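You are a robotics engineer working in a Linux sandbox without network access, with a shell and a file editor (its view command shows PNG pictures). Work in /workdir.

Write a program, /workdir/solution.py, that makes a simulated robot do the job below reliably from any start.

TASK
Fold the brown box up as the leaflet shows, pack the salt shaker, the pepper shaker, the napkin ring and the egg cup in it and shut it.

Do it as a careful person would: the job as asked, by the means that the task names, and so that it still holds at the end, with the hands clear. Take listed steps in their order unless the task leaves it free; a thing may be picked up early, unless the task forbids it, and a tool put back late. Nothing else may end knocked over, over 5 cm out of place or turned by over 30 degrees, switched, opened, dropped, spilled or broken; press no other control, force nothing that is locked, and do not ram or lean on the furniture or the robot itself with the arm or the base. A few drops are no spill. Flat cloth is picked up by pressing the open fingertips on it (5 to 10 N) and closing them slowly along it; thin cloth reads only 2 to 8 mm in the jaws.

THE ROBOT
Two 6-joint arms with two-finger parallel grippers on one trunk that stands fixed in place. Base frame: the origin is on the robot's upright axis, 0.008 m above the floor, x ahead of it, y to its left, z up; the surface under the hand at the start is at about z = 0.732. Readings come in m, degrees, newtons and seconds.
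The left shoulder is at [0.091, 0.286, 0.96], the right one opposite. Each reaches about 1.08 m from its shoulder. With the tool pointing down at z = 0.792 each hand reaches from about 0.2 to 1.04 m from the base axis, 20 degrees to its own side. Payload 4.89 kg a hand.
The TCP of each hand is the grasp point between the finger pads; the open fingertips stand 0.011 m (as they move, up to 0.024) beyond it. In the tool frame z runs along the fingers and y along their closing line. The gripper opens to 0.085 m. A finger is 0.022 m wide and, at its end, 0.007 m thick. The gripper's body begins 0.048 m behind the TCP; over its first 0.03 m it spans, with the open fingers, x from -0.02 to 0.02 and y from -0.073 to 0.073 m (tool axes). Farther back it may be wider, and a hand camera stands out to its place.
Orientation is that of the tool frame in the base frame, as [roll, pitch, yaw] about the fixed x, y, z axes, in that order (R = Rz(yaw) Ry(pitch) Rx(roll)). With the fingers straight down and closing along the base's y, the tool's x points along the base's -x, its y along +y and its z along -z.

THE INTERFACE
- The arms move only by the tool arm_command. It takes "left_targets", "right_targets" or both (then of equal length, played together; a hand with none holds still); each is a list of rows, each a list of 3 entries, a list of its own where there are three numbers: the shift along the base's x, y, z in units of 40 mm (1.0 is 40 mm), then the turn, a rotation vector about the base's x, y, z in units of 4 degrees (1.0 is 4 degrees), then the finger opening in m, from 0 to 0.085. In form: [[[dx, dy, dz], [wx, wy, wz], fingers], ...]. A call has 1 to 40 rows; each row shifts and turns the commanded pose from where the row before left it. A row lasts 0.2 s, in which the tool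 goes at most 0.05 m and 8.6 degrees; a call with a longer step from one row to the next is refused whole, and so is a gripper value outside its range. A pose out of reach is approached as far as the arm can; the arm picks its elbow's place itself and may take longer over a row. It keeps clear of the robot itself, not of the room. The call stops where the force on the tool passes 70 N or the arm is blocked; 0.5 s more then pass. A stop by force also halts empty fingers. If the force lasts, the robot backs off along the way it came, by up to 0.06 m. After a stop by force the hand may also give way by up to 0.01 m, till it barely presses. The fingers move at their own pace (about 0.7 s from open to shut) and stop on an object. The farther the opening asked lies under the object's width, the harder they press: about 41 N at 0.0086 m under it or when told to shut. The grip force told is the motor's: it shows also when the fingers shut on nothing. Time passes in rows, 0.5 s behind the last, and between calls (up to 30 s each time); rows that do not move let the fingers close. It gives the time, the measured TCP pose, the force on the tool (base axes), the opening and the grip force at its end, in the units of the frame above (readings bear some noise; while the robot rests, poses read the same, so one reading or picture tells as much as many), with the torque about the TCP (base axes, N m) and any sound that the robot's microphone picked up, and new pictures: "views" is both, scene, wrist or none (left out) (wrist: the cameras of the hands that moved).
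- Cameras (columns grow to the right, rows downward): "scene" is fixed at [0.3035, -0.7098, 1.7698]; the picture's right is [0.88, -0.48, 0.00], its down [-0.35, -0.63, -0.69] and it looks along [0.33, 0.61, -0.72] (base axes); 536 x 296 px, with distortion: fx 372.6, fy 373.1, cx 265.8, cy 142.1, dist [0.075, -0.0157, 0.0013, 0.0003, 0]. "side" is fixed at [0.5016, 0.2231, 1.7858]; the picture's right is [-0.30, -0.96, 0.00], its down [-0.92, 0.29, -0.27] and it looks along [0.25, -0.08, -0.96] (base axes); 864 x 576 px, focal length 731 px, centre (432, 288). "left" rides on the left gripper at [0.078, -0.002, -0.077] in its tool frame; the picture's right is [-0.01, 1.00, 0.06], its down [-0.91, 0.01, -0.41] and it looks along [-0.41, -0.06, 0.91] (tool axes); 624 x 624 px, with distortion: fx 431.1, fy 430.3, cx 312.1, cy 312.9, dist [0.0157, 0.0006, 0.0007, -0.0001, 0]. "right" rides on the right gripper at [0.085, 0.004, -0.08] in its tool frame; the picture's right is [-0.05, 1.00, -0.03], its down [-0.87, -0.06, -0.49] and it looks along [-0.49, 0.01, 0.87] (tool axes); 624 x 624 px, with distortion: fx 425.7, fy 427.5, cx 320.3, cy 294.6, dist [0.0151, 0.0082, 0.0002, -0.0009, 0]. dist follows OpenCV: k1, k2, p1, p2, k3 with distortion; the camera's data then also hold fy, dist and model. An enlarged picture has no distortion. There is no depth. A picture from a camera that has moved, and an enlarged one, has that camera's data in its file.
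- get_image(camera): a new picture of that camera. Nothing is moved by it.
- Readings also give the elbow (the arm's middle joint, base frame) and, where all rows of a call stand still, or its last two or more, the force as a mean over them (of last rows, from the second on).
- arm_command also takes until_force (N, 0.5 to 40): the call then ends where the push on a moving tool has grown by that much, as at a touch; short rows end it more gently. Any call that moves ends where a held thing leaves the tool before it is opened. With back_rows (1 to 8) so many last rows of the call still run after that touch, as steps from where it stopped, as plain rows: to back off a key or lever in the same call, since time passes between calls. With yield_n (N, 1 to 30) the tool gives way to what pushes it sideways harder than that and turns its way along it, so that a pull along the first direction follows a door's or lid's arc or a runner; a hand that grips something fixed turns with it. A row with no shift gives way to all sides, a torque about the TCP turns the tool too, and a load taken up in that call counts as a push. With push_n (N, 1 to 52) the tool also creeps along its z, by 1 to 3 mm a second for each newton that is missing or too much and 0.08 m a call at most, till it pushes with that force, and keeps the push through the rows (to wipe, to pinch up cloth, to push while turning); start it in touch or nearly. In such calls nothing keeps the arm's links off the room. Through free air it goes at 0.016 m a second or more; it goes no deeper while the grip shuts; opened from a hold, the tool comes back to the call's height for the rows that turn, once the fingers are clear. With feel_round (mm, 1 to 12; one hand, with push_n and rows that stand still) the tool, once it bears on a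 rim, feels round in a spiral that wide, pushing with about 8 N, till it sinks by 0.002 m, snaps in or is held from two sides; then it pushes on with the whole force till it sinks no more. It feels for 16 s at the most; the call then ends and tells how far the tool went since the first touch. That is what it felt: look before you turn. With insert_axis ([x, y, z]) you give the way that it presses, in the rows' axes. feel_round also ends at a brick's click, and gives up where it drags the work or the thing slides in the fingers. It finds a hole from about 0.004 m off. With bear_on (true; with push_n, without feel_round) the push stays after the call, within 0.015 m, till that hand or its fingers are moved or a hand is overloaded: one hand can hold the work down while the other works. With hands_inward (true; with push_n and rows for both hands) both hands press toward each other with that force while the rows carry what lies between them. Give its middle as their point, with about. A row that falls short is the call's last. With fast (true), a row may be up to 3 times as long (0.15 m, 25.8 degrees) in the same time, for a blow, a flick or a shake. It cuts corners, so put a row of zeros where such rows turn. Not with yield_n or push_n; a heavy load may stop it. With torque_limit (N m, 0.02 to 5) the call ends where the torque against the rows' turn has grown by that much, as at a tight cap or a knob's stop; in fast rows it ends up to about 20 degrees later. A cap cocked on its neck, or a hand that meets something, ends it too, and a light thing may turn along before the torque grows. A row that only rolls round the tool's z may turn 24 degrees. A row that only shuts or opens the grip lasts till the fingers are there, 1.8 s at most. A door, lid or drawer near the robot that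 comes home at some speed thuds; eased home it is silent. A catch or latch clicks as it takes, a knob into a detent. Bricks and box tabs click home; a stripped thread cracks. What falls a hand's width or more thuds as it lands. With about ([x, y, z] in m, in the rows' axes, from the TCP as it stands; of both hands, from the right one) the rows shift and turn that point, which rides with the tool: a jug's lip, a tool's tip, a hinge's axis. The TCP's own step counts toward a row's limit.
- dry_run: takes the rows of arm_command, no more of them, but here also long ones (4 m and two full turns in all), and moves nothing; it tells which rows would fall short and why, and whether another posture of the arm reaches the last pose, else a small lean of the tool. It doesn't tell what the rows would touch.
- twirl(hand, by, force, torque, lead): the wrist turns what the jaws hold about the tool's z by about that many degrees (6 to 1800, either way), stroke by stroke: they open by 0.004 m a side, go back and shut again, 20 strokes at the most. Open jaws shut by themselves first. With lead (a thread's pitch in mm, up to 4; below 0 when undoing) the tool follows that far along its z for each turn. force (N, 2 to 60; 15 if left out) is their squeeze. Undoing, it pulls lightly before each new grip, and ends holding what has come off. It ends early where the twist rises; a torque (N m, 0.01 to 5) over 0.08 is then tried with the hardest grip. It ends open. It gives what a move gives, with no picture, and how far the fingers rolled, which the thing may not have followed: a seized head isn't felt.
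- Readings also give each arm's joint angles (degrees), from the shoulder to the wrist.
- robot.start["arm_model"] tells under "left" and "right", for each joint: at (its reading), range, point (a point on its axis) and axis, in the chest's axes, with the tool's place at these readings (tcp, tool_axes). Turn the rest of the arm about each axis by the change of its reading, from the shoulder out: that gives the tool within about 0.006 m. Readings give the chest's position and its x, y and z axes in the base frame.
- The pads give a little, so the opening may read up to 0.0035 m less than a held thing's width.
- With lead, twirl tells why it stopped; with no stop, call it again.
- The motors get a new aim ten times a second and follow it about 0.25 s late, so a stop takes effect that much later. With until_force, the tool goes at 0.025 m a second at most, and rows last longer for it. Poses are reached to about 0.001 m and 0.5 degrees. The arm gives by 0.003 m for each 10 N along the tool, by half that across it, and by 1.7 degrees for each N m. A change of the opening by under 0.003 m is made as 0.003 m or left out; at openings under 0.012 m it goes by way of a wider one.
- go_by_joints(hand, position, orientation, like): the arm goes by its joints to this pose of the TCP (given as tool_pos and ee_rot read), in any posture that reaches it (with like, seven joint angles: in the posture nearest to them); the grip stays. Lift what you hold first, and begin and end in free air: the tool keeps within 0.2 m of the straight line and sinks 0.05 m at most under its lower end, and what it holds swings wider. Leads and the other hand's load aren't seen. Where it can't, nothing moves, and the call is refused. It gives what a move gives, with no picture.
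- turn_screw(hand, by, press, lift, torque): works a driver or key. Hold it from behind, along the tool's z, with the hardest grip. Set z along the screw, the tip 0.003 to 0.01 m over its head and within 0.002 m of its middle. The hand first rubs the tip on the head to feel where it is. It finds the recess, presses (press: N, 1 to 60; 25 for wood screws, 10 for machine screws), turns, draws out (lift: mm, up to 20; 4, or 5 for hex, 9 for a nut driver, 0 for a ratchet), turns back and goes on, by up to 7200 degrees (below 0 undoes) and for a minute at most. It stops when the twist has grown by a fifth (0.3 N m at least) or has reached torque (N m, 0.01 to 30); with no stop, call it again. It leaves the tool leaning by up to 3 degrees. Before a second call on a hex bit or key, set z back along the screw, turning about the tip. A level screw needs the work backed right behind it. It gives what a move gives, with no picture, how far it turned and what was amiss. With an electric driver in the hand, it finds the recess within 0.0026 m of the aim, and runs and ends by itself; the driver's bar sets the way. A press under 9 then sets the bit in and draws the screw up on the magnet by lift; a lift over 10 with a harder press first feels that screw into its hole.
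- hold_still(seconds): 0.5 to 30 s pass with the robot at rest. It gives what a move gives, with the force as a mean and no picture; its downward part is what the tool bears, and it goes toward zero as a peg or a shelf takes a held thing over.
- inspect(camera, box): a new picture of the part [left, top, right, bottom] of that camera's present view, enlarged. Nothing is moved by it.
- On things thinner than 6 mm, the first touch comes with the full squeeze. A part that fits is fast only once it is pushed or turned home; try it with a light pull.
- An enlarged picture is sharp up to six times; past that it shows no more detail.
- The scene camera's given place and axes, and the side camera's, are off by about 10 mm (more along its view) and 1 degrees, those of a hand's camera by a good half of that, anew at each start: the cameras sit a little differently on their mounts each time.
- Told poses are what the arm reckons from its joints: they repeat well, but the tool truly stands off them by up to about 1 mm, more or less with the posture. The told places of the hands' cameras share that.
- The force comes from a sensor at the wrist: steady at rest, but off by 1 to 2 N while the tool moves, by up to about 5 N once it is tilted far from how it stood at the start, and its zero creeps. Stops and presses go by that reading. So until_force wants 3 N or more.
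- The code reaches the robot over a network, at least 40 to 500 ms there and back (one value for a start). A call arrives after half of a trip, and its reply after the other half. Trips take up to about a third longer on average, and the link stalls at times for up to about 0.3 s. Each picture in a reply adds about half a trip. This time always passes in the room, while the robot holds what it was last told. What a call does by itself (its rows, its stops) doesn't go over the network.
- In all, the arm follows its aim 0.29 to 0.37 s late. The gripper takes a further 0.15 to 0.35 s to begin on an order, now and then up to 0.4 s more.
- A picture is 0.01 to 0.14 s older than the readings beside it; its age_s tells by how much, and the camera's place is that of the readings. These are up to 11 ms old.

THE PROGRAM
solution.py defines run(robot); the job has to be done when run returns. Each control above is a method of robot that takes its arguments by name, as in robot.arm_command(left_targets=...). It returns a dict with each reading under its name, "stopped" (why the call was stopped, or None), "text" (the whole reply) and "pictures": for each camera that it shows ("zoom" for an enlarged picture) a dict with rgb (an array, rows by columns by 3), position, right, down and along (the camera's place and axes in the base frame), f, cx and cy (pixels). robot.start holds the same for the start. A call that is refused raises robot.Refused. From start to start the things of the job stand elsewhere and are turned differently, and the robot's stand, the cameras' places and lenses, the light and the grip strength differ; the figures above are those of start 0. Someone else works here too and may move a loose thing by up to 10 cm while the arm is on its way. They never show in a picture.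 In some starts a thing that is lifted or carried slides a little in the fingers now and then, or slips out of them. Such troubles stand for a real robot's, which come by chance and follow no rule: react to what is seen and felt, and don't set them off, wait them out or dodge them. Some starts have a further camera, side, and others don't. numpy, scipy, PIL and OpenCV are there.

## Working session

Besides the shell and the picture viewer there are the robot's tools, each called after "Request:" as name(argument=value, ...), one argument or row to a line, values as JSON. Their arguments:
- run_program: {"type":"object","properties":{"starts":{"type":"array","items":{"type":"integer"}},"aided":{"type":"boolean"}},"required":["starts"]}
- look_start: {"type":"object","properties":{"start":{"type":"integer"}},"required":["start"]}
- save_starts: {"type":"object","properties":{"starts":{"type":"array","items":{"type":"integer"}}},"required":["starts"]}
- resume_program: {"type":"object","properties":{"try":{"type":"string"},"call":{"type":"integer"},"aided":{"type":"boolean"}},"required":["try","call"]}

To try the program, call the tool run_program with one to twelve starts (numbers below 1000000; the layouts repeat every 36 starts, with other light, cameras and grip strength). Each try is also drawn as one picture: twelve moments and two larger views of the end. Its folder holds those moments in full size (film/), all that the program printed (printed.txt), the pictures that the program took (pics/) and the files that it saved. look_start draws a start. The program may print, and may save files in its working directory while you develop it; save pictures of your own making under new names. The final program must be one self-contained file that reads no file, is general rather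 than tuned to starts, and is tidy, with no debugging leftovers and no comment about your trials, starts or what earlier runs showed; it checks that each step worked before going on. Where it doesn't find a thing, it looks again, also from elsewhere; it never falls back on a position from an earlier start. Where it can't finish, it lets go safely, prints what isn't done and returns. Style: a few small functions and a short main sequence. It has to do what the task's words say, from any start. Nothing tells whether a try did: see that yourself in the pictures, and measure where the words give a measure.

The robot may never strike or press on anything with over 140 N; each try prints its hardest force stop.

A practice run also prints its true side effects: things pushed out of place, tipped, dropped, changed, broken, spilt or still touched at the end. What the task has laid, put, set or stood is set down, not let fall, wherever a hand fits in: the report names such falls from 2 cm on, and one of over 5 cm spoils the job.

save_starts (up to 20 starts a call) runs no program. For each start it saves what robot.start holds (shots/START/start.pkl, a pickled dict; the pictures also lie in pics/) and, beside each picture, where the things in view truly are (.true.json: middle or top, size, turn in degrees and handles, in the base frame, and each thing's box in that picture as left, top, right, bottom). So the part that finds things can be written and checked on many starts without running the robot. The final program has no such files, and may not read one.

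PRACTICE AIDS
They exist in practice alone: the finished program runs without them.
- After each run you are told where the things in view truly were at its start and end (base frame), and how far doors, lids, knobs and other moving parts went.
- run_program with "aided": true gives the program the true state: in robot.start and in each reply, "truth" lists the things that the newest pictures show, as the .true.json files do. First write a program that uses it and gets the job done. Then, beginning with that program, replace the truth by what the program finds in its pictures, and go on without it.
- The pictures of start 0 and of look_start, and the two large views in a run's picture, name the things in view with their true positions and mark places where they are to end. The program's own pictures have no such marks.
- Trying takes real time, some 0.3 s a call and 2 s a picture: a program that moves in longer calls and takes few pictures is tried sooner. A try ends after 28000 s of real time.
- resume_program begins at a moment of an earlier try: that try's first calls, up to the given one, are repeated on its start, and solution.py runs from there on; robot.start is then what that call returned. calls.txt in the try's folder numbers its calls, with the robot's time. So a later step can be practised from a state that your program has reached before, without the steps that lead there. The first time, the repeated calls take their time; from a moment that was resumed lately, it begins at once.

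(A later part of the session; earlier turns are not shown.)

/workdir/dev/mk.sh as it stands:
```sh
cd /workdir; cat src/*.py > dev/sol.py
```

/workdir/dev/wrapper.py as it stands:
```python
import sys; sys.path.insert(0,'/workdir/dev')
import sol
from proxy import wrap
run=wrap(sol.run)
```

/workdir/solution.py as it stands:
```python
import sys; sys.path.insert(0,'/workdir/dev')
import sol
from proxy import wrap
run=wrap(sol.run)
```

```bash
cd /workdir && cat src/c_place.py src/d_fold.py
```

```text
# ---------------------------------------------------------------- the work place

REACH, FULL_REACH = 795, 812  # from the shoulder to the forearm's end, with the elbow bent and nearly straight
TRUNK = 165  # how far the trunk stands out at the table's height
ROUGH_TABLE_HEIGHT = 740  # where the search for it by camera and touch begins


def survey(rig, ahead=0):
    """Both cameras' views of the whole table."""
    views = []
    for x, y, camera in ((420, 190, 180), (480, 190, 265), (720, 130, 220), (600, 170, 90)):
        rig.move({arm: [Pose(vec(x + ahead, y * arm.side, 1120), hand(camera * arm.side), 85)] * 3 for arm in rig.arms})
        views += [arm.look() for arm in rig.arms]
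    return views


class Scene:
    """Where the table, the box and the things are, and how much room there is about them."""

    def __init__(self, rig):
        self.views = [arm.look() for arm in rig.arms] + survey(rig)
        try:
            self.read(ROUGH_TABLE_HEIGHT, 10)
        except Failed:
            self.views += survey(rig, 60)
            self.read(ROUGH_TABLE_HEIGHT, 10)

    def read(self, z, doubt):
        table = find_table(self.views, z)
        box = search_box(self.views, BLANK, table, range(-180, 180, 4), table)
        self.box, matched = fit_box(self.views, BLANK, box, height_doubt=doubt, mount_doubt=1)
        if matched < 200:
            raise Failed("the flat box is not to be seen")
        z = self.box.origin[2]
        self.table = find_table(self.views, z)
        floor = self.box.out(level(np.mgrid[-290:190:10, -80:81:10].reshape(2, -1).T, CARD))
        for arm in {view.arm for view in self.views}:
            reds = np.concatenate([view.sample(view.colour[0], floor) for view in self.views if view.arm is arm])
            arm.card_red = np.median(reds[reds > 0.2])
        x, y, _ = np.moveaxis(self.box.into(level(GRID, z)), -1, 0)
        under_box = (abs(x + 74) < 280) & (abs(y) < np.interp(x, (-305, -285, 148, 150), (95, 152, 152, 98)))
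        before_table = self.table.into(level(GRID, z))[..., 0] < 20
        free = ((chart_of(self.views, "table", z) > 0.5) | under_box | before_table) & (GRID[..., 0] > TRUNK)
        fixed = ndimage.binary_opening(~free, np.ones((12, 12)))
        fixed = ndimage.binary_dilation(fixed, iterations=4, mask=~free)
        self.room = CELL * (ndimage.distance_transform_edt(~fixed) - ndimage.distance_transform_edt(fixed))
        self.open = (self.room > -10) & ~before_table
        self.things = {name: find_thing(self.views, name, z, self.open & ~under_box) for name in THINGS}

    def clearance(self):
        """A chart of the distance to whatever stands on the table."""
        feet = [foot for foot in self.things.values() if foot is not None]
        return np.min([self.room] + [np.linalg.norm(GRID - foot[:2], axis=-1) - 23 for foot in feet], 0)

    def reaches(self, arm, tips, axes, reach=REACH):
        """Whether the arm gets its fingertips to these places with its wrist clear of the wall."""
        wrist, stretch = arm.wrist(np.array(tips), axes)
        return stretch.max() < reach and self.table.into(wrist)[..., 1].max() < -70

    def locate(self, views, shape, rest=()):
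        """Finds the box anew; returns how far it is from where it was thought to be."""
        old = self.box
        guess = search_box(views, [*shape, *rest], old, old.yaw + np.arange(-44, 45, 4), self.table)
        self.box, matched = max((fit_box(views, shape, box) for box in (old, guess)), key=lambda fit: fit[1])
        if matched < 30:
            self.box = old
            raise Failed("the box is lost from sight")
        return np.linalg.norm(self.box.origin - old.origin) + 2 * abs(self.box.yaw - old.yaw)


# ---------------------------------------------------------------- laying the blank out

MIDDLE = -74  # of the blank, along its x
WORK_ZONE = vec((-347, 85), (-200, 235), (60, 235), (200, 165), (265, 110),
                (265, -110), (200, -165), (60, -235), (-200, -235), (-347, -85))


def border(corners):
    return np.concatenate([np.linspace(a, b, int(np.linalg.norm(b - a) / 20) + 1, endpoint=False)
                           for a, b in zip(corners, np.roll(corners, 1, 0))])


def plan_drag(scene):
    """Poses that take the blank, clear of everything, to where it lies lid first with room for both hands."""
    clearance, table = scene.clearance(), scene.table
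    here = scene.box.child(MIDDLE, 0)
    steps = [np.arange(min(0, (low - now) // size), max(0, (high - now) // size) + 1)
             for now, low, high, size in ((here.origin[0], 400, 850, 10), (here.origin[1], -250, 300, 10),
                                          (here.yaw, min(here.yaw, 0) - 15, max(here.yaw, 0) + 15, 3))]
    middles = here.origin + level(10 * np.stack(np.meshgrid(*steps[:2], indexing="ij"), -1), 0)
    toll, to_go = [], []
    for yaw in here.yaw + 3 * steps[2]:
        blank = Frame(yaw=yaw).child(-MIDDLE, 0)
        gap, zone = (lookup(clearance, middles[:, :, None] + blank.out(level(border(outline), 0))).min(-1)
                     for outline in (BLANK[0], WORK_ZONE))
        floor = middles + blank.origin
        depth, side, _ = np.moveaxis(table.into(floor), -1, 0)
        toll.append(1 + (np.maximum(30 - gap, 0) / 6) ** 2 + np.maximum(75 - table.into(middles)[..., 0], 0))
        to_go.append(np.linalg.norm(floor[..., :2] - (560, 0), axis=-1) + 30 * abs(yaw - table.yaw / 2)
                     + 10 * (np.maximum(-zone, 0) + np.maximum(175 - depth, 0) + np.maximum(side + 490, 0)))
    toll, goal = np.dstack(toll), np.dstack(to_go)
    to_go = np.where(goal == goal.min(), 0, 1e9)
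    for _ in range(150):
        to_go = np.minimum(to_go, toll + ndimage.grey_erosion(
            to_go, structure=-np.linalg.norm(np.mgrid[-1:2, -1:2, -1:2], axis=0), mode="nearest"))
    moves = np.mgrid[-1:2, -1:2, -1:2].reshape(3, -1).T
    path = [np.array([-int(axis[0]) for axis in steps])]
    while to_go[tuple(path[-1])] > 0 and len(path) < 150:
        around = np.clip(path[-1] + moves, 0, np.array(to_go.shape) - 1)
        path.append(around[(to_go[tuple(around.T)] + np.linalg.norm(moves, axis=1)).argmin()])
    path = (np.array(path) - path[0]) * vec(10, 10, 3)
    path[1:-1] = (path[:-2] + path[1:-1] + path[2:]) / 3
    return [Frame(*here.origin + (x, y, 0), here.yaw + yaw).child(-MIDDLE, 0) for x, y, yaw in path]


def drag_spots(rig, scene, path):
    """Two spots of the blank, as far apart as may be, that the hands can press on all along the path."""
    clearance = scene.clearance()
    spots = [(x, y * side, CARD) for side in (1, -1)
             for x, y in ((172, 60), (110, 116), (0, 118), (-110, 116), (-235, 108), (-270, 55), (-322, 50), (0, 50))]
    tracks = [np.array([frame.out(spot) for frame in path]) for spot in spots]
    tracks = [track for track in tracks
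              if scene.table.into(track)[:, 0].min() > 35 and lookup(clearance, track).min() > 45
              and lookup(scene.room, track).min() > 70]
    lefts, rights = ([track for track in tracks if scene.reaches(arm, [track, track + (0, 0, 90)], hand(180))]
                     for arm in rig.arms)
    pairs = [(left, right) for left in lefts for right in rights if (left - right)[:, 1].min() > 150]
    return max(pairs, key=lambda pair: np.linalg.norm(pair[0][0] - pair[1][0]), default=None)


def touch(arm, pose, doubt=12):
    """Lowers the hand to the pose till it touches; returns the fingertips' height."""
    arm.go(raised(pose, doubt), step=25)
    if not arm.go(raised(pose, -doubt), step=2, until_force=4):
        raise Failed("there is nothing under the hand")
    return arm.measured().tip[2]


def lift(arm, z):
    arm.shift((0, 0, z - arm.aim.tip[2]), step=25)
    arm.resync()


def look_down(rig, scene, height, camera):
    """Both cameras' views of the box from above it."""
    x, y, z = scene.box.child(MIDDLE / 2, 0).origin
    back, aside = unit(camera) * (0.45 * height - 50)
    rig.move({arm: [Pose(vec(np.clip(x + back, 400, 680), min(y, 60) + arm.side * max(aside, 130), z + height),
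                         hand(camera * arm.side), 85)] * 3 for arm in rig.arms})
    for arm in rig.arms:
        arm.resync()
    return [arm.look() for arm in rig.arms]


def find_box(rig, scene, shape=TRAY, rest=BEHIND_TRAY, height=260, camera=90):
    """Finds the box from above, if need be after a search of the whole table. Returns the views."""
    views = look_down(rig, scene, height, camera)
    try:
        scene.locate(views, shape, rest)
    except Failed:
        scene.locate(survey(rig), shape, rest)
        views = look_down(rig, scene, height, camera)
        scene.locate(views, shape, rest)
    print("tray", scene.box.origin, scene.box.yaw)  #D
    return views


def drag(rig, scene, path):
    """Presses both hands' fingertips on the blank and slides it along the first part of the path."""
    for count in (14, 10, 6, 3):
        tracks = drag_spots(rig, scene, path[:count])
        if tracks:
            break
    else:
        raise Failed("the blank lies where the hands cannot slide it")
    yaws = vec(*(frame.yaw for frame in path[:count]))
    poses = {arm: [Pose(tip, hand(180 + yaw - yaws.mean()), 0) for tip, yaw in zip(track, yaws)]
             for arm, track in zip(rig.arms, tracks)}
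    rig.move({arm: [raised(poses[arm][0], 90)] for arm in rig.arms})
    for arm in rig.arms:
        depth = touch(arm, poses[arm][0]) - poses[arm][0].tip[2]
        poses[arm] = [raised(pose, depth - 3.5) for pose in poses[arm]]
    rig.move(poses, step=8)
    rig.move({arm: [raised(arm.aim, 90)] for arm in rig.arms}, step=25)


def feel_height(rig, scene, doubt):
    """The table's height, by touching the blank."""
    spots = [scene.box.out((x, y, CARD)) for x, y in ((0, 0), (0, 70), (0, -70), (-200, 0))]
    for spot in spots:
        for arm in rig.arms:
            if scene.reaches(arm, [spot, spot + (0, 0, 150)], hand(180)):
                above = Pose(spot + (0, 0, 150), hand(180), 0)
                aside = Pose(vec(500, min(spot[1] - 300 * arm.side, 220), above.tip[2] + 100), hand(180), 0)
                rig.move({arm: [above], rig.other(arm): [aside]})
                z = touch(arm, raised(above, -150), doubt) - CARD
                lift(arm, above.tip[2])
                return z
    raise Failed("the blank is out of reach")


def lay_out(rig, scene):
    """Slides the blank till its lid points at the robot, and measures the cameras' mounts on it."""
    scene.read(feel_height(rig, scene, 38), 0.01)
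    for _ in range(14):
        find_box(rig, scene, BLANK, (), 330, 180)
        path = plan_drag(scene)
        print("at", scene.box.origin, scene.box.yaw, len(path), path[:14][-1].origin, path[:14][-1].yaw)  #D
        if len(path) > 2:
            drag(rig, scene, path)
            continue
        scene.box.origin[2] = scene.table.origin[2] = feel_height(rig, scene, 12)
        views = [view for height, camera in ((150, 180), (150, 90), (350, 90), (350, 180))
                 for view in look_down(rig, scene, height, camera)]
        if scene.locate(views[-2:], BLANK) < 10:
            scene.box, _ = fit_box(views, BLANK, scene.box, mount_doubt=1)
            print("cal", scene.box.origin, scene.box.yaw, *[a.mount_error * ([1] * 6 + [100]) for a in rig.arms])  #D
            return
    raise Failed("the blank does not slide into place")


# ---------------------------------------------------------------- folding

class Crease:
    """An arm at work on a panel: places are how far out from the crease, and how high."""

    def __init__(self, arm, frame, length, camera=90):
        self.arm, self.frame, self.length, self.camera = arm, frame, length, camera * arm.side

    def pose(self, out, z, lean, gap):
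        """Puts the inner edge of the outer fingertip at this place, with the wrist leant outward."""
        cos, sin = unit(lean)
        return self.frame.pose((out - cos * gap / 2, 0, z + sin * gap / 2), hand(self.camera, lean), gap)

    def felt(self, lean):
        tip, _, gap = self.arm.measured()
        return self.frame.into(tip)[::2] + unit(-lean) * gap / 2


def park(arm, box, x=0, camera=180):
    lift(arm, max(box.origin[2] + 110, arm.aim.tip[2]))
    arm.go(box.pose((x, 200 * arm.side, 130), box.axes.T @ arm.aim.axes, arm.aim.gap),
           box.pose((x, 200 * arm.side, 130), hand(camera * arm.side), arm.aim.gap))


def hold(arm, box, x):
    """Presses the card on the table, on the arm's own side, till the hand is next moved."""
    pose = box.pose((x, 45 * arm.side, 8), hand(90 * arm.side, 25, 90 * arm.side), 0)
    arm.go(pose._replace(tip=box.out((x, 130 * arm.side, 120))), raised(pose, 100))
    touch(arm, pose, 8)
    arm.go(arm.aim, arm.aim, push_n=38, bear_on=True, insert_axis=[-0.24, 0, -0.97])


def prise(crease, top, back=15):
    """Feels for the flat panel's edge, lifts it by that edge and lets it spring back.
    Returns whether the panel came along; the crease's place is corrected by what was felt."""
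    arm, length = crease.arm, crease.length

    def at(out, z):
        return crease.pose(out, z, 8, 45)

    def load():
        return (arm.force() - free) @ crease.frame.axes
    arm.go(at(length + 13, 90))
    arm.go(at(length + 13, 5), step=25)
    free = arm.force()
    for z in (-1.5, -3, -4.5, -6):
        arm.go(at(length + 13, z), step=3)
        if load()[2] > 2:
            break
    z = crease.felt(8)[1]
    arm.go(at(length + 12, z - 1))
    for overlap in np.arange(-3, 18, 2.5):
        arm.go(at(length - overlap, z - 1), step=3)
        if load()[0] > 6:
            break
    else:
        arm.go(at(length + 13, 8), step=10)
        return False
    print("edge", crease.felt(8)[0] - length, z)  #D
    crease.frame = crease.frame.child(crease.felt(8)[0] - length, 0)
    arm.go(*[at(*(length - 6) * unit(angle) + (0, z - 0.5 * (angle == 0))) for angle in np.linspace(0, top, 12)])
    lifted = np.linalg.norm(load()) > 3
    arm.go(*[at(*(length + 5) * unit(angle)) for angle in np.linspace(top, back, 4)], step=10)
    return lifted


def swing(crease, top, seconds):
    """Gets under the prised panel, bends it over and holds it till the crease has set."""
    arm, length = crease.arm, crease.length

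    def at(angle):
        under = np.interp(angle, (14, 35, 65), (0.242 * length - 3, 0.242 * length - 2, 14))
        lean = np.interp(angle, (120, 170), (25, 8))
        edge = vec(0, CARD / 2) + length * unit(angle) + CARD / 2 * unit(angle - 90)
        return crease.pose(*edge - under * unit(max(90 - lean, angle)), lean, 35)
    arm.go(crease.pose(length + 5, 4, 25, 35), step=10)
    arm.go(*map(at, np.linspace(14, top, 18)), step=8)
    arm.rig.wait(seconds)
    loaded = arm.force()
    arm.go(*map(at, np.linspace(top, 0.55 * top, 5)), step=15)
    arm.shift(crease.frame.axes @ (8, 0, 50))
    arm.rig.wait(0.5)
    print("swing", np.linalg.norm(loaded - arm.force()))  #D
    return np.linalg.norm(loaded - arm.force()) > 1.5


def fold_panel(name, crease, prised, top, seconds):
    for _ in range(4):
        prise(crease, prised)
        if swing(crease, top, seconds):
            return
    raise Failed(f"the {name} does not fold")


def fold_side(arm, box):
    fold_panel("side", Crease(arm, box.child(0, FLOOR_Y * arm.side, 90 * arm.side), WALL + 0.2), 40, 157, 12)


def fold_wing(arm, box):
    fold_panel("wing", Crease(arm, box.child(-240, WING_Y * arm.side, 90 * arm.side), WING), 46, 165, 10)


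def fold_ear(arm, box, end):
    """Sweeps an ear of the standing side inward with the shut fingers; end is 1 in front, -1 at the back."""
    mirror = vec(end, arm.side)

    def at(angle):
        normal = unit(90 - angle)
        finger = CARD / 2 + max(abs(normal) @ (11, 6), abs(normal) @ (7.5, 13))
        place = (vec(EAR_X, 93) + 42 * unit(-angle) + finger * normal) * mirror
        lean = np.interp(angle, (40, 120), (10, 0))
        return box.pose((*place, np.interp(angle, (0, 100), (14, 24))), hand(180, lean, 90 * arm.side), 0)
    unfolded = box.out([(*(vec(EAR_X, 95) + 45 * unit(angle)) * mirror, 40) for angle in range(0, 30, 2)])
    for _ in range(3):
        arm.go(raised(at(-40), 70))
        arm.go(at(-40), step=25)
        arm.go(*map(at, np.linspace(-30, 147, 16)), step=12)
        arm.rig.wait(8)
        arm.go(*map(at, np.linspace(147, 80, 5)), step=15)
        lift(arm, box.origin[2] + 90)
        view = arm.look()
        print("ear", view.sample(view.masks["card"], unfolded).mean(), view.sample(view.masks["table"], unfolded).mean())  #D
        if view.sample(view.masks["card"], unfolded).mean() < 0.3:
            return
    raise Failed("an ear does not fold in")


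def roll_pose(crease, wall, bend, gap):
    """The back of the inner finger against the inner wall, which is so far bent from the front wall."""
    lean, slope = 10, wall + bend
    across, up, along, normal = unit(-lean), unit(90 - lean), unit(slope), unit(slope - 90)
    edge = vec(0, CARD / 2) + WALL * unit(wall) + WALL_TOP * unit(wall + bend / 2) + CARD / 2 * normal + 50 * along
    under = np.interp(slope, (24, 55, 110, 140), (17, 30, 30, 16))
    if slope < 90 - lean:
        return crease.pose(*edge + (gap + 13) * across - under * up, lean, gap)
    corners = [-gap * across, -(gap + 6) * across, 6 * up - (gap + 13) * across]
    nearest = min(corner @ normal for corner in corners)
    return crease.pose(*edge - (under + corners[1] @ along) * along - nearest * normal, lean, gap)


def pinch_walls(crease):
    """Folds the inner wall down between the jaws; where its tabs catch on the floor, draws them up over it.
    Returns whether both walls are in the jaws."""
    arm = crease.arm
    for z, gap in ((40, 40), (36, 40), (32, 40), (29, 40), (26, 37), (22, 34), (21, 28), (20, 22), (20, 16), (20, 13)):
        arm.go(crease.pose(2, z, 0, gap), step=3)
    arm.set_gap(0)
    astride = arm.aim
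    for rise in [*range(4, 25, 4), 0] * 3:
        tip, _, gap = arm.measured()
        if gap < 11.5 or tip[2] > arm.aim.tip[2] + 8:
            break
        arm.go(astride._replace(tip=astride.tip + crease.frame.axes @ (rise / 3, 0, rise)), step=2)
    arm.go(astride, step=3)
    return arm.measured().gap > 7


def roll_front_wall(arm, box):
    """Stands the front wall up and rolls the inner wall over; ends with the jaws astride both.
    Returns the box's frame, corrected by what was felt."""
    inner = Crease(arm, box.child(143, 15 * arm.side), 53.5)
    for _ in range(4):
        prise(inner, 70, back=24)
        box = inner.frame.child(-143, -15 * arm.side)
        crease = Crease(arm, box.child(FLOOR_X, 15 * arm.side), WALL)
        start = roll_pose(crease, 0, 24, 0)
        outside = start._replace(tip=start.tip + box.axes @ (8, 0, 0))
        arm.go(raised(arm.aim, 30), raised(outside, 35))
        arm.go(outside, step=20)
        arm.go(*[roll_pose(crease, *stage) for stage in (
            (0, 24, 0), (1, 33, 0), (4, 40, 0), (8, 46, 0), (12, 53, 0), (15, 62, 0), (20, 68, 0), (28, 68, 0),
            (36, 67, 0), (44, 65, 0), (52, 63, 8), (60, 61, 16), (68, 59, 24), (76, 57, 32), (86, 52, 40))], step=8)
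        arm.go(*[roll_pose(crease, 86, bend, 40) for bend in np.linspace(55, 100, 8)], step=10)
        if pinch_walls(crease):
            return box
        let_go(arm, 40)
    raise Failed("the front wall does not roll over")


def lock_tabs(arm, box):
    """Presses the top of the wall that the other hand pinches, till its tabs are heard to click into the floor."""
    rig, pincher, axes = arm.rig, arm.rig.other(arm), hand(90 * arm.side, 20, 90 * arm.side)
    astride = pincher.aim._replace(gap=13)
    lift(arm, box.origin[2] + 80)
    arm.go(box.pose((-20, 70 * arm.side, 85), axes, 0), box.pose((81, 65 * arm.side, 85), axes, 0))
    for pinch in (7.5, 4, 8.5, 0):
        pincher.set_gap(pinch)
        arm.go(box.pose((81, 62 * arm.side, 64), axes, 0), step=10)
        print("pinch", pincher.measured().gap)  #D
        with suppress(Failed):
            for _ in range(10):
                rig.move({arm: [raised(arm.aim, -3)], pincher: [raised(pincher.aim, -1.2)]}, step=1.5)
                if arm.force()[2] > (30 if rig.clicked else 43):
                    break
        lift(arm, box.origin[2] + 100)
        if rig.clicked:
            return
        pincher.set_gap(13)
        pincher.go(astride, step=3)
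    raise Failed("the tabs do not click into their slots")


def side_grip(arm, box, x, lean):
    """Takes hold of the side wall."""
    pose = box.pose((x, 92 * arm.side, 30), hand(180, lean), 30)
    arm.go(pose._replace(tip=pose.tip - 90 * pose.axes[:, 2]))
    arm.go(pose, step=20)
    if arm.set_gap(0) < 0.8:
        raise Failed("the side wall is not between the fingers")
    return arm.aim


def let_go(arm, gap=30):
    arm.set_gap(gap)
    arm.shift(-70 * arm.aim.axes[:, 2])


def about_back_crease(box, pose, angle):
    """The pose turned about the back wall's crease; positive angles raise the lid's end."""
    axis = box.out((-FLOOR_X, 0, CARD / 2))
    spin = box.axes @ turn("y", angle) @ box.axes.T
    return Pose(axis + spin @ (pose.tip - axis), spin @ pose.axes, pose.gap)


def fold_back_wall(arm, box, way):
    """Slides the box ahead by way and, while the other hand holds the lid down, stands the tray on its
    back wall for a while. Returns the box's new frame."""
    grip = side_grip(arm, box, -35, 35)
    park(arm.rig.other(arm), box, way - 220, 90)

    def at(angle, share):
        pose = about_back_crease(box, grip, -angle)
        return pose._replace(tip=pose.tip + box.axes @ (way * share, 0, 0))
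    arm.go(*[at(angle, 0.6 + angle / 50) for angle in range(0, 21, 5)], step=12)
    hold(arm.rig.other(arm), box, way - 220)
    arm.go(*[at(angle, 1) for angle in range(25, 91, 5)], step=12)
    arm.rig.wait(8)
    if arm.measured().gap < 0.8:
        raise Failed("the tray slipped out of the fingers")
    arm.go(*[at(angle, 1) for angle in np.linspace(90, 25, 12)])
    let_go(arm)
    return box.child(way, 0)


def change_hands(arm, box, x, camera=180):
    """The arm takes over holding the card down, and the other one makes ready."""
    park(arm, box, x, 90)
    hold(arm, box, x)
    park(arm.rig.other(arm), box, x, camera)


def slide_tray(rig, scene, goal):
    arm = rig.left
    park(rig.right, scene.box, 0, 90)
    side_grip(arm, scene.box, 0, 0)
    arm.go(goal.pose((0, 92, 30), hand(180), 0), step=12)
    let_go(arm)
    scene.box = goal


def fold_tray(rig, scene):
    left, right, box = rig.left, rig.right, scene.box
    rig.move({arm: [box.pose((0, 200 * arm.side, 130), hand(camera), 0)] for arm, camera in ((left, 180), (right, -90))})
    hold(right, box, 0)
    fold_side(left, box)
    change_hands(left, box, 0)
    fold_side(right, box)
    fold_ear(right, box, 1)
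    change_hands(right, box, -45)
    fold_ear(left, box, 1)
    park(left, box, 120, 90)
    box = roll_front_wall(left, box)
    lock_tabs(right, box)
    park(right, box, 0, 90)
    let_go(left, 40)


def fold_lid(rig, scene):
    left, right, home = rig.left, rig.right, scene.box
    find_box(rig, scene)
    box = scene.box
    park(right, box)
    hold(left, box, 30)
    fold_ear(right, box, -1)
    change_hands(right, box, 30)
    fold_ear(left, box, -1)
    scene.box = box = fold_back_wall(left, box, 390 - scene.table.into(box.origin)[0])
    park(left, box, -220)
    fold_wing(left, box)
    change_hands(left, box, -220)
    fold_wing(right, box)
    park(right, box, -300, 90)
    fold_panel("flap", Crease(right, box.child(-302.6, -45, 180), FLAP, camera=-90), 46, 106, 5)
    park(right, box, -100, 90)
    left.go(*[about_back_crease(box, left.aim, angle) for angle in range(3, 55, 3)])
    lift(left, box.origin[2] + 220)
    find_box(rig, scene)
    slide_tray(rig, scene, home)
```

```bash
cd /workdir && cat src/e_pack.py src/f_main.py; cat dev/proxy.py; cat dev/lg.sh dev/pk.sh
```

```text
# ---------------------------------------------------------------- packing

SLOTS = [(-8 + x * spread, y * spread, CARD) for spread in (1, 1.3) for y in (-35, 35) for x in (30, -30)]
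BESIDE_TRAY = [(x, y, 0) for x in (-40, 40, 120, 200) for y in (180, 250)]
GRIP_HEIGHT = {"salt shaker": 14, "pepper shaker": 14, "napkin ring": 10, "egg cup": 20}
OPEN, SHUT, CARRY = 62, 20, 80  # jaw openings about a thing, and how high it is carried
Grasp = namedtuple("Grasp", "name foot camera lean")


def grasp_pose(grasp, gap, above=0):
    """Fingers about a thing, with the wrist leant away from the camera's side."""
    axes = hand(grasp.camera, grasp.lean, grasp.camera + 180)
    return Pose(grasp.foot + (0, 0, GRIP_HEIGHT[grasp.name] + 10 + above) + 10 * axes[:, 2], axes, gap)


def hand_points(pose):
    """Points on the outside of the fingers, the gripper's body and its camera."""
    finger = ((0, 11, 0), (0, 11, 6), (6, 11, 13), (20, 11, 0), (20, 11, 13), (36, 11, 0), (36, 11, 14),
              (42, 14, 26), (47, 14, 32), (55, 16, 0), (60, 18, 36), (80, 20, 40))
    points = [(x * wide, y * (pose.gap / 2 + out), -back)
              for back, wide, out in finger for x in (-1, 0, 1) for y in (-1, 1)]
    points += [(x, y, -back) for x in (100, -58) for y in (-25, 25) for back in range(105, 146, 10)]
    return pose.tip + np.array(points) @ pose.axes.T


def depth_in_tray(box, points):
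    """How far these points are inside the tray's walls."""
    x, y, _ = box.into(points).T
    return np.min([78 - x, x + 81, 89 - abs(y)], 0)


def other_feet(scene, name):
    return [foot for other, foot in scene.things.items() if other != name and foot is not None]


def can_take(arm, scene, grasp, heights, reach=FULL_REACH):
    """Whether the arm gets to these heights above the grasp, and its last joint turns that far."""
    pose = grasp_pose(grasp, OPEN)
    x, y, _ = arm.wrist(pose.tip, pose.axes)[0] - arm.shoulder
    return (abs(grasp.camera - 180 - np.degrees(np.arctan2(y, x))) < 166
            and scene.reaches(arm, [pose.tip + (0, 0, height) for height in heights], pose.axes, reach))


def hand_room(arm, scene, grasp, gap):
    """The least gap between the hand in this grasp and all else, less a toll for a stretched arm."""
    points = hand_points(grasp_pose(grasp, gap))
    x, y, z = scene.box.into(points).T
    depth = depth_in_tray(scene.box, points)
    gaps = [np.maximum(depth if depth_in_tray(scene.box, grasp.foot) > 0 else -depth - 10, z - 57),
            np.max([x + 90, abs(y) - 92, z + 0.75 * (x + 80)], 0), lookup(scene.room, points)]
    gaps += [np.hypot(np.linalg.norm((points - foot)[:, :2], axis=1), 2 * np.maximum(z - 44, 0)) - 23
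             for foot in other_feet(scene, grasp.name)]
    return min(np.min(gaps), 15) - 5 * (not can_take(arm, scene, grasp, (0, CARRY), REACH))


def plan_pick(arm, scene, name):
    def merit(grasp):
        return hand_room(arm, scene, grasp, OPEN) - 0.25 * grasp.lean - 0.01 * abs(grasp.camera - 180)
    grasps = [Grasp(name, scene.things[name], camera, lean) for camera in range(0, 346, 5) for lean in range(0, 56, 5)]
    grasps = [grasp for grasp in grasps if can_take(arm, scene, grasp, (0, CARRY))]
    if not grasps:
        raise Failed(f"the {name} is out of reach")
    print("pick", *max(grasps, key=merit), max(map(merit, grasps)))  #D
    return max(grasps, key=merit)


def way_between(held, goal):
    return [held._replace(foot=foot, camera=camera)
            for foot, camera in zip(np.linspace(held.foot, goal.foot, 7), np.linspace(held.camera, goal.camera, 7))]


def plan_put(arm, scene, held, gap):
    """The free place in the tray that leaves the opening fingers the most room; if the thing is held too
    aslant for any, a place beside the tray from which it can be taken anew."""
    def merit(goal):
        free = min([np.linalg.norm(goal.foot - foot) - 46 for foot in other_feet(scene, held.name)], default=99)
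        room = hand_room(arm, scene, goal, gap)
        room = min(room, 3 * free, 6) if depth_in_tray(scene.box, goal.foot) > 0 else min(room, free / 4) - 18
        return room - 0.005 * abs(goal.camera - held.camera)
    goals = [held._replace(foot=scene.box.out(place), camera=camera)
             for place in SLOTS + BESIDE_TRAY for camera in range(0, 331, 10)]
    for goal in sorted(goals, key=merit, reverse=True):
        if all(can_take(arm, scene, grasp, (0, CARRY)) for grasp in way_between(held, goal)[1:]):
            print("put", scene.box.into(goal.foot), goal[2:], merit(goal))  #D
            return goal
    raise Failed(f"the {held.name} cannot be brought to the box")


def look_for(scene, name, views, near=None):
    likely = 1 if near is None else np.interp(np.linalg.norm(GRID - near[:2], axis=-1), (20, 125, 135), (1, 0.5, 0))
    foot = find_thing(views, name, scene.table.origin[2], scene.open * likely)
    if foot is not None and depth_in_tray(scene.box, foot) > 0:
        foot[2] += CARD
    return foot


def pick(arm, scene, name):
    """Comes down on the thing, seeing on the way that it is still there; returns the grasp, or None."""
    grasp = plan_pick(arm, scene, name)
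    halfway = Pose((arm.aim.tip + grasp_pose(grasp, OPEN, CARRY).tip) / 2,
                   hand(grasp.camera / 2 + 90, grasp.lean / 2, grasp.camera + 180), OPEN)
    arm.go(halfway)
    for above in (CARRY, 42):
        arm.go(*[grasp_pose(grasp, OPEN, above)] * 3)
        foot = scene.things[name] = look_for(scene, name, [arm.look()], grasp.foot)
        print("seen", foot)  #D
        if foot is None or np.linalg.norm(foot - grasp.foot) > 15:
            break
        grasp = grasp._replace(foot=foot)
    else:
        if not arm.go(grasp_pose(grasp, OPEN), step=5, until_force=4) and SHUT + 4 < arm.set_gap(SHUT) < OPEN - 6:
            return grasp
    arm.set_gap(OPEN)
    arm.go(grasp_pose(grasp, OPEN, CARRY), halfway)
    return None


def put(arm, scene, held):
    """Carries the held thing over, sets it down and lets go; returns whether it stayed in the hand till then."""
    gap = arm.measured().gap + 9

    def holding():
        return arm.measured().gap > SHUT + 4
    for _ in range(3):
        goal = plan_put(arm, scene, held, gap)
        arm.go(*[grasp_pose(grasp, SHUT, CARRY) for grasp in way_between(held, goal)], step=20)
        held, tray_moved = goal, False
        with suppress(Failed):
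            tray_moved = scene.locate([each.look() for each in arm.rig.arms], TRAY, BEHIND_TRAY) > 5
        if not (holding() and tray_moved):
            break
    if holding():
        arm.go(grasp_pose(goal, SHUT, -6), step=4, until_force=4)
        print("down", arm.measured().tip - grasp_pose(goal, SHUT).tip)  #D
    arrived = holding()
    scene.things[held.name] = goal.foot if arrived else None
    arm.set_gap(gap)
    lift(arm, scene.box.origin[2] + 110)
    arm.go(raised(arm.aim, 50)._replace(axes=hand(goal.camera / 2 + 90)))
    return arrived


def stowed(scene, name, tries):
    """Whether the thing is in the tray and, unless that was tried for often, clear of where the wings go."""
    foot = scene.things[name]
    return foot is not None and depth_in_tray(scene.box, foot) > (27 if tries < 5 else 0)


def pack(rig, scene):
    arm, packed, tries = rig.left, [], Counter()
    while True:
        views = find_box(rig, scene)
        for name in packed:
            foot = look_for(scene, name, views, scene.things[name])
            if foot is not None:
                scene.things[name] = foot
        packed = [name for name in packed if stowed(scene, name, tries[name])]
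        print("packed", [scene.box.into(scene.things[name])[:2] for name in packed])  #D
        if len(packed) == len(THINGS):
            return
        name = next(name for name in THINGS if name not in packed)
        tries[name] += 1
        if tries[name] > 9:
            raise Failed(f"the {name} could not be packed")
        if scene.things[name] is None:
            views += survey(rig, 40 * (tries[name] % 3 - 1))
            for other in THINGS.keys() - packed:
                scene.things[other] = look_for(scene, other, views)
        ready = scene.box.pose((0, 150, 180), hand(180), OPEN)
        rig.move({arm: [ready], rig.right: [scene.box.pose((0, -330, 330), hand(-90), 85)]})
        held = scene.things[name] is not None and pick(arm, scene, name)
        if held and put(arm, scene, held) or tries[name] >= 5:
            packed.append(name)
        arm.go(ready)


# ---------------------------------------------------------------- shutting

def sweep_pose(back, angle):
    """Shut fingertips behind the lid, when it stands at this angle from lying open."""
    wall = np.interp(angle, (0, 45, 110), (0, 45, 90))
    along = np.interp(angle, (30, 65, 100, 150), (150, 145, 125, 48))
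    place = vec(0, CARD / 2) + WALL * unit(wall) + along * unit(angle) + 4.6 * unit(angle - 90)
    return back.pose(*place, np.interp(angle, (60, 120), (22, 32)), 0)


def tuck_pose(front, rise, bend):
    """One fingertip on the lid, which rises by so much, and the other on its flap, which is so far bent."""
    corner = vec(-FLOOR_X, CARD / 2 + WALL) + LID * unit(rise)
    place = corner + 27 * unit(rise - bend) + CARD / 2 * unit(rise - bend + 90)
    depth = (corner - place) @ unit(rise + 90) + CARD / 2
    return front.pose(*place, np.degrees(np.arcsin(depth / 70)) - rise, 70)


def close_lid(rig, box):
    left, right = rig.left, rig.right
    back, front = Crease(left, box.child(-FLOOR_X, 0, 180), LID, camera=-90), Crease(right, box, FLAP)
    start = back.pose(242, 38, 12, 0)
    rig.move({left: [raised(start, 180)], right: [front.pose(115, 110, 15, 0)]})
    right.go(front.pose(108, 36, 15, 0), front.pose(100, 34, 15, 0), step=20)
    left.go(start)
    left.go(back.pose(205, 38, 22, 0), *[sweep_pose(back, angle) for angle in np.linspace(20, 132, 22)], step=20)
    right.go(front.pose(135, 70, 10, 0), front.pose(140, 170, 5, 0))
    left.go(*[sweep_pose(back, angle) for angle in np.linspace(135, 152, 6)])
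    right.go(*[front.pose(98, 150, 0, 70)] * 2)
    right.go(front.pose(98, 115, 0, 70), step=8)
    left.shift(box.axes @ (-25, 0, 30))
    left.go(box.pose((-135, 0, 110), hand(180, 20, 180), 85))
    left.go(*[box.pose((x, 0, 36), hand(180, 20, 180), 85) for x in (-112, -98.5)], step=15)
    right.go(*[tuck_pose(front, *angles) for angles in
               ((28, 55), (28, 70), (26, 88), (23, 102), (21, 110), (17, 110), (14, 108), (11, 104))], step=4)
    right.go(front.pose(80, 68, 3, 70), front.pose(81, 66, -5, 70), front.pose(81, 63.5, -7, 70), step=3)
    rig.wait(10)
    right.shift((0, 0, 20), step=5)
    left.shift(box.axes @ (-20, 0, 0))
    rig.move({arm: [raised(arm.aim, 100)] for arm in rig.arms})


def stands_out(view, box):
    """How much card, in square mm, shows beside the outline of the shut box."""
    away = 2 * ndimage.distance_transform_edt(view.silhouette(TRAY, box, 2) == 0)
    beside = box.origin + level(2 * np.argwhere((away > 10) & (away < 35)) - 380, 0)
    return 4 * view.sample(view.masks["card"], beside).sum()


def shut(rig, scene):
    for _ in range(3):
        close_lid(rig, scene.box)
        views = find_box(rig, scene, rest=())
        print("out", [stands_out(view, scene.box) for view in views])  #D
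        if max(stands_out(view, scene.box) for view in views) < 100:
            return
    raise Failed("the lid does not stay shut")


# ---------------------------------------------------------------- the job

def give_up(arm):
    """Sets down what the hand may hold, lets go and lifts the hand clear."""
    arm.resync()
    gap = arm.measured().gap
    if gap > arm.aim.gap + 10:
        arm.shift((0, 0, -110), step=3, until_force=4)
    arm.set_gap(min(gap + 12, 85))
    arm.shift((0, 0, 110), step=15)


STEPS = [(lay_out, "laying the blank out"), (fold_tray, "folding the sides and the front wall"),
         (fold_lid, "folding the back wall and the lid"), (pack, "packing"), (shut, "shutting the box")]


def run(robot):
    rig, done = Rig(robot), 0
    try:
        scene = Scene(rig)
        for step, _ in STEPS:
            step(rig, scene)
            done += 1
    except (Failed, robot.Refused) as trouble:
        import traceback; print(traceback.format_exc()[-700:])  #D
        print(f"Stopped: {trouble}. Not done: {', '.join(title for _, title in STEPS[done:])}.")
        for arm in rig.arms:
            with suppress(Failed, robot.Refused):
                give_up(arm)
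import sys, pickle, time, traceback, numpy as np
from scipy.spatial.transform import Rotation as Rot
np.set_printoptions(precision=1,suppress=True,linewidth=200)
class Proxy:
    """logs every call with the truth to log.txt, and all replies (without pixels) to replies.pkl"""
    def __init__(s,r,old=()):
        s.old=old; s.r=r; s.start=old[0][2] if old else r.start; s.Refused=r.Refused; s.n=0; s.f=open('log.txt','w'); s.A={}; s.T={}; s.R=[]; s.note(s.start,'start',{})
    def write(s,t): s.f.write(t); s.f.flush()
    def flush(s): pass
    def note(s,r,name,kw):
        out=[]
        for t in r.get('truth') or []:
            n=t['name']; s.T[n]=t
            if 'now' in t:
                k,v=''.join(w[0] for w in n.split()[2:]),round(t['now'])
                if abs(s.A.get(k,0)-v)>1: out.append('%s=%d'%(k,v)); s.A[k]=v
            elif 'inside' not in n and 'folded' not in n:
                v=np.array([*np.array(t['centre'])*1000,t['yaw'],t['tilt']]).round().astype(int)
                if abs(s.A.get(n,0)-v).max()>1: out.append('%s=%s'%(n.split()[0],','.join(map(str,v)))); s.A[n]=v
        st=[f.name for f in traceback.extract_stack() if f.filename.endswith('sol.py') and f.name not in('go','move','run','shift')]
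        hs=[h for h in('left','right') if (h+'_targets' in kw or name=='hold_still') and h+'_force' in r]
        def tip(h):
            w=r[h+'_width']*1000; p=np.array(r[h+'_tool_pos'])*1000+Rot.from_euler('xyz',r[h+'_ee_rot'],degrees=True).as_matrix()[:,2]*(np.sqrt(57.5**2-(w/2-5.7)**2)-33)
            return '%s %.0f,%.0f,%.1f w%.0f F%.0f,%.0f,%.0f'%(h[0],*p,w,*r[h+'_force'])
        ex=[l[:110] for l in r['text'].split('\n') if any(k in l for k in('heard','reach','stopped in','keeps','clear')) and 'as was asked' not in l]
        s.write(' '.join([str(s.n),'%.0fs'%r.get('time_s',0),'.'.join(st[-2:]),*map(tip,hs),*out,*ex,'touch'*('as was asked' in r['text'])])+'\n')
        s.R.append((name,kw,{**r,'pictures':{k:{a:b for a,b in v.items() if a!='rgb'} for k,v in (r.get('pictures') or {}).items()}},st,dict(s.T))); s.n+=1
    def __getattr__(s,name):
        def call(**kw):
            if s.n<len(s.old):
                assert s.old[s.n][0]==name,(s.n,name); r=s.old[s.n][2]
            else: r=getattr(s.r,name)(**kw)
            s.note(r,name,kw); return r
        return call
def wrap(main,folder=None,n=0):
    def run(robot):
        p=Proxy(robot,load('/workdir/runs/'+folder)[:n+1] if folder else ()); so=sys.stdout; sys.stdout=p
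        try: main(p)
        except Exception: traceback.print_exc(file=p); so.write(traceback.format_exc()[-300:])
        finally: sys.stdout=so; pickle.dump(p.R,open('replies.pkl','wb'))
    return run
def load(folder):
    """replies with their pictures"""
    import glob, cv2
    R=pickle.load(open(folder+'/replies.pkl','rb')); F={c:sorted(glob.glob(f'{folder}/pics/*_{c}.png')) for c in('left','right')}
    for c in F:
        P=[r[2]['pictures'][c] for r in R if c in r[2]['pictures']]
        for p,f in zip([p for p in P if 'file' not in p][::-1],F[c][::-1]): p['file']=f
        for p in P: p['rgb']=cv2.imread(p['file'])[...,::-1]
    return R
# usage: lg.sh folder from to
awk -v a=$2 -v b=${3:-9999} '$2~/^[0-9]+s$/{n=$1} n>=a&&n<=b' /workdir/runs/$1/log.txt | awk '!(/look_down [lr]|\.look *$|park|__init__|lift|touch [lr]|wait/ && !/=|reach|stopped|heard/)' | sed -E 's/^([0-9]+) [0-9]+s [a-z_<>]+\./\1 /; s/-0([, ])/0\1/g' | cut -c1-190
# usage: pk.sh folder : short log of the packing and shutting
awk '/^packed/{p=1} p' /workdir/runs/$1/log.txt | grep -E "^(pick|put|down|out|Stopped)|seen None|heard|stopped|reach|keeps|(pick|look).* (salt|pepper|napkin|egg)=" | sed -E 's/^([0-9]+) [0-9]+s [a-z_<>]+\./\1 /; s/-0([, ])/0\1/g; s/ F0,0,0//; s/; the commanded.*//; s/(\.[0-9])[0-9]+/\1/g; s/np.float32//g; s/  +/ /g' | cut -c1-150
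```

```bash
cd /workdir && sh dev/mk.sh && cp dev/wrapper.py solution.py && python -c "
import sys; sys.path.insert(0,'dev'); import sol; print('ok')"; du -sh runs; df -h . | tail -1
```

```text
ok
1.6G	runs
/dev/vda        252G  3.2G   78G   4% /
```

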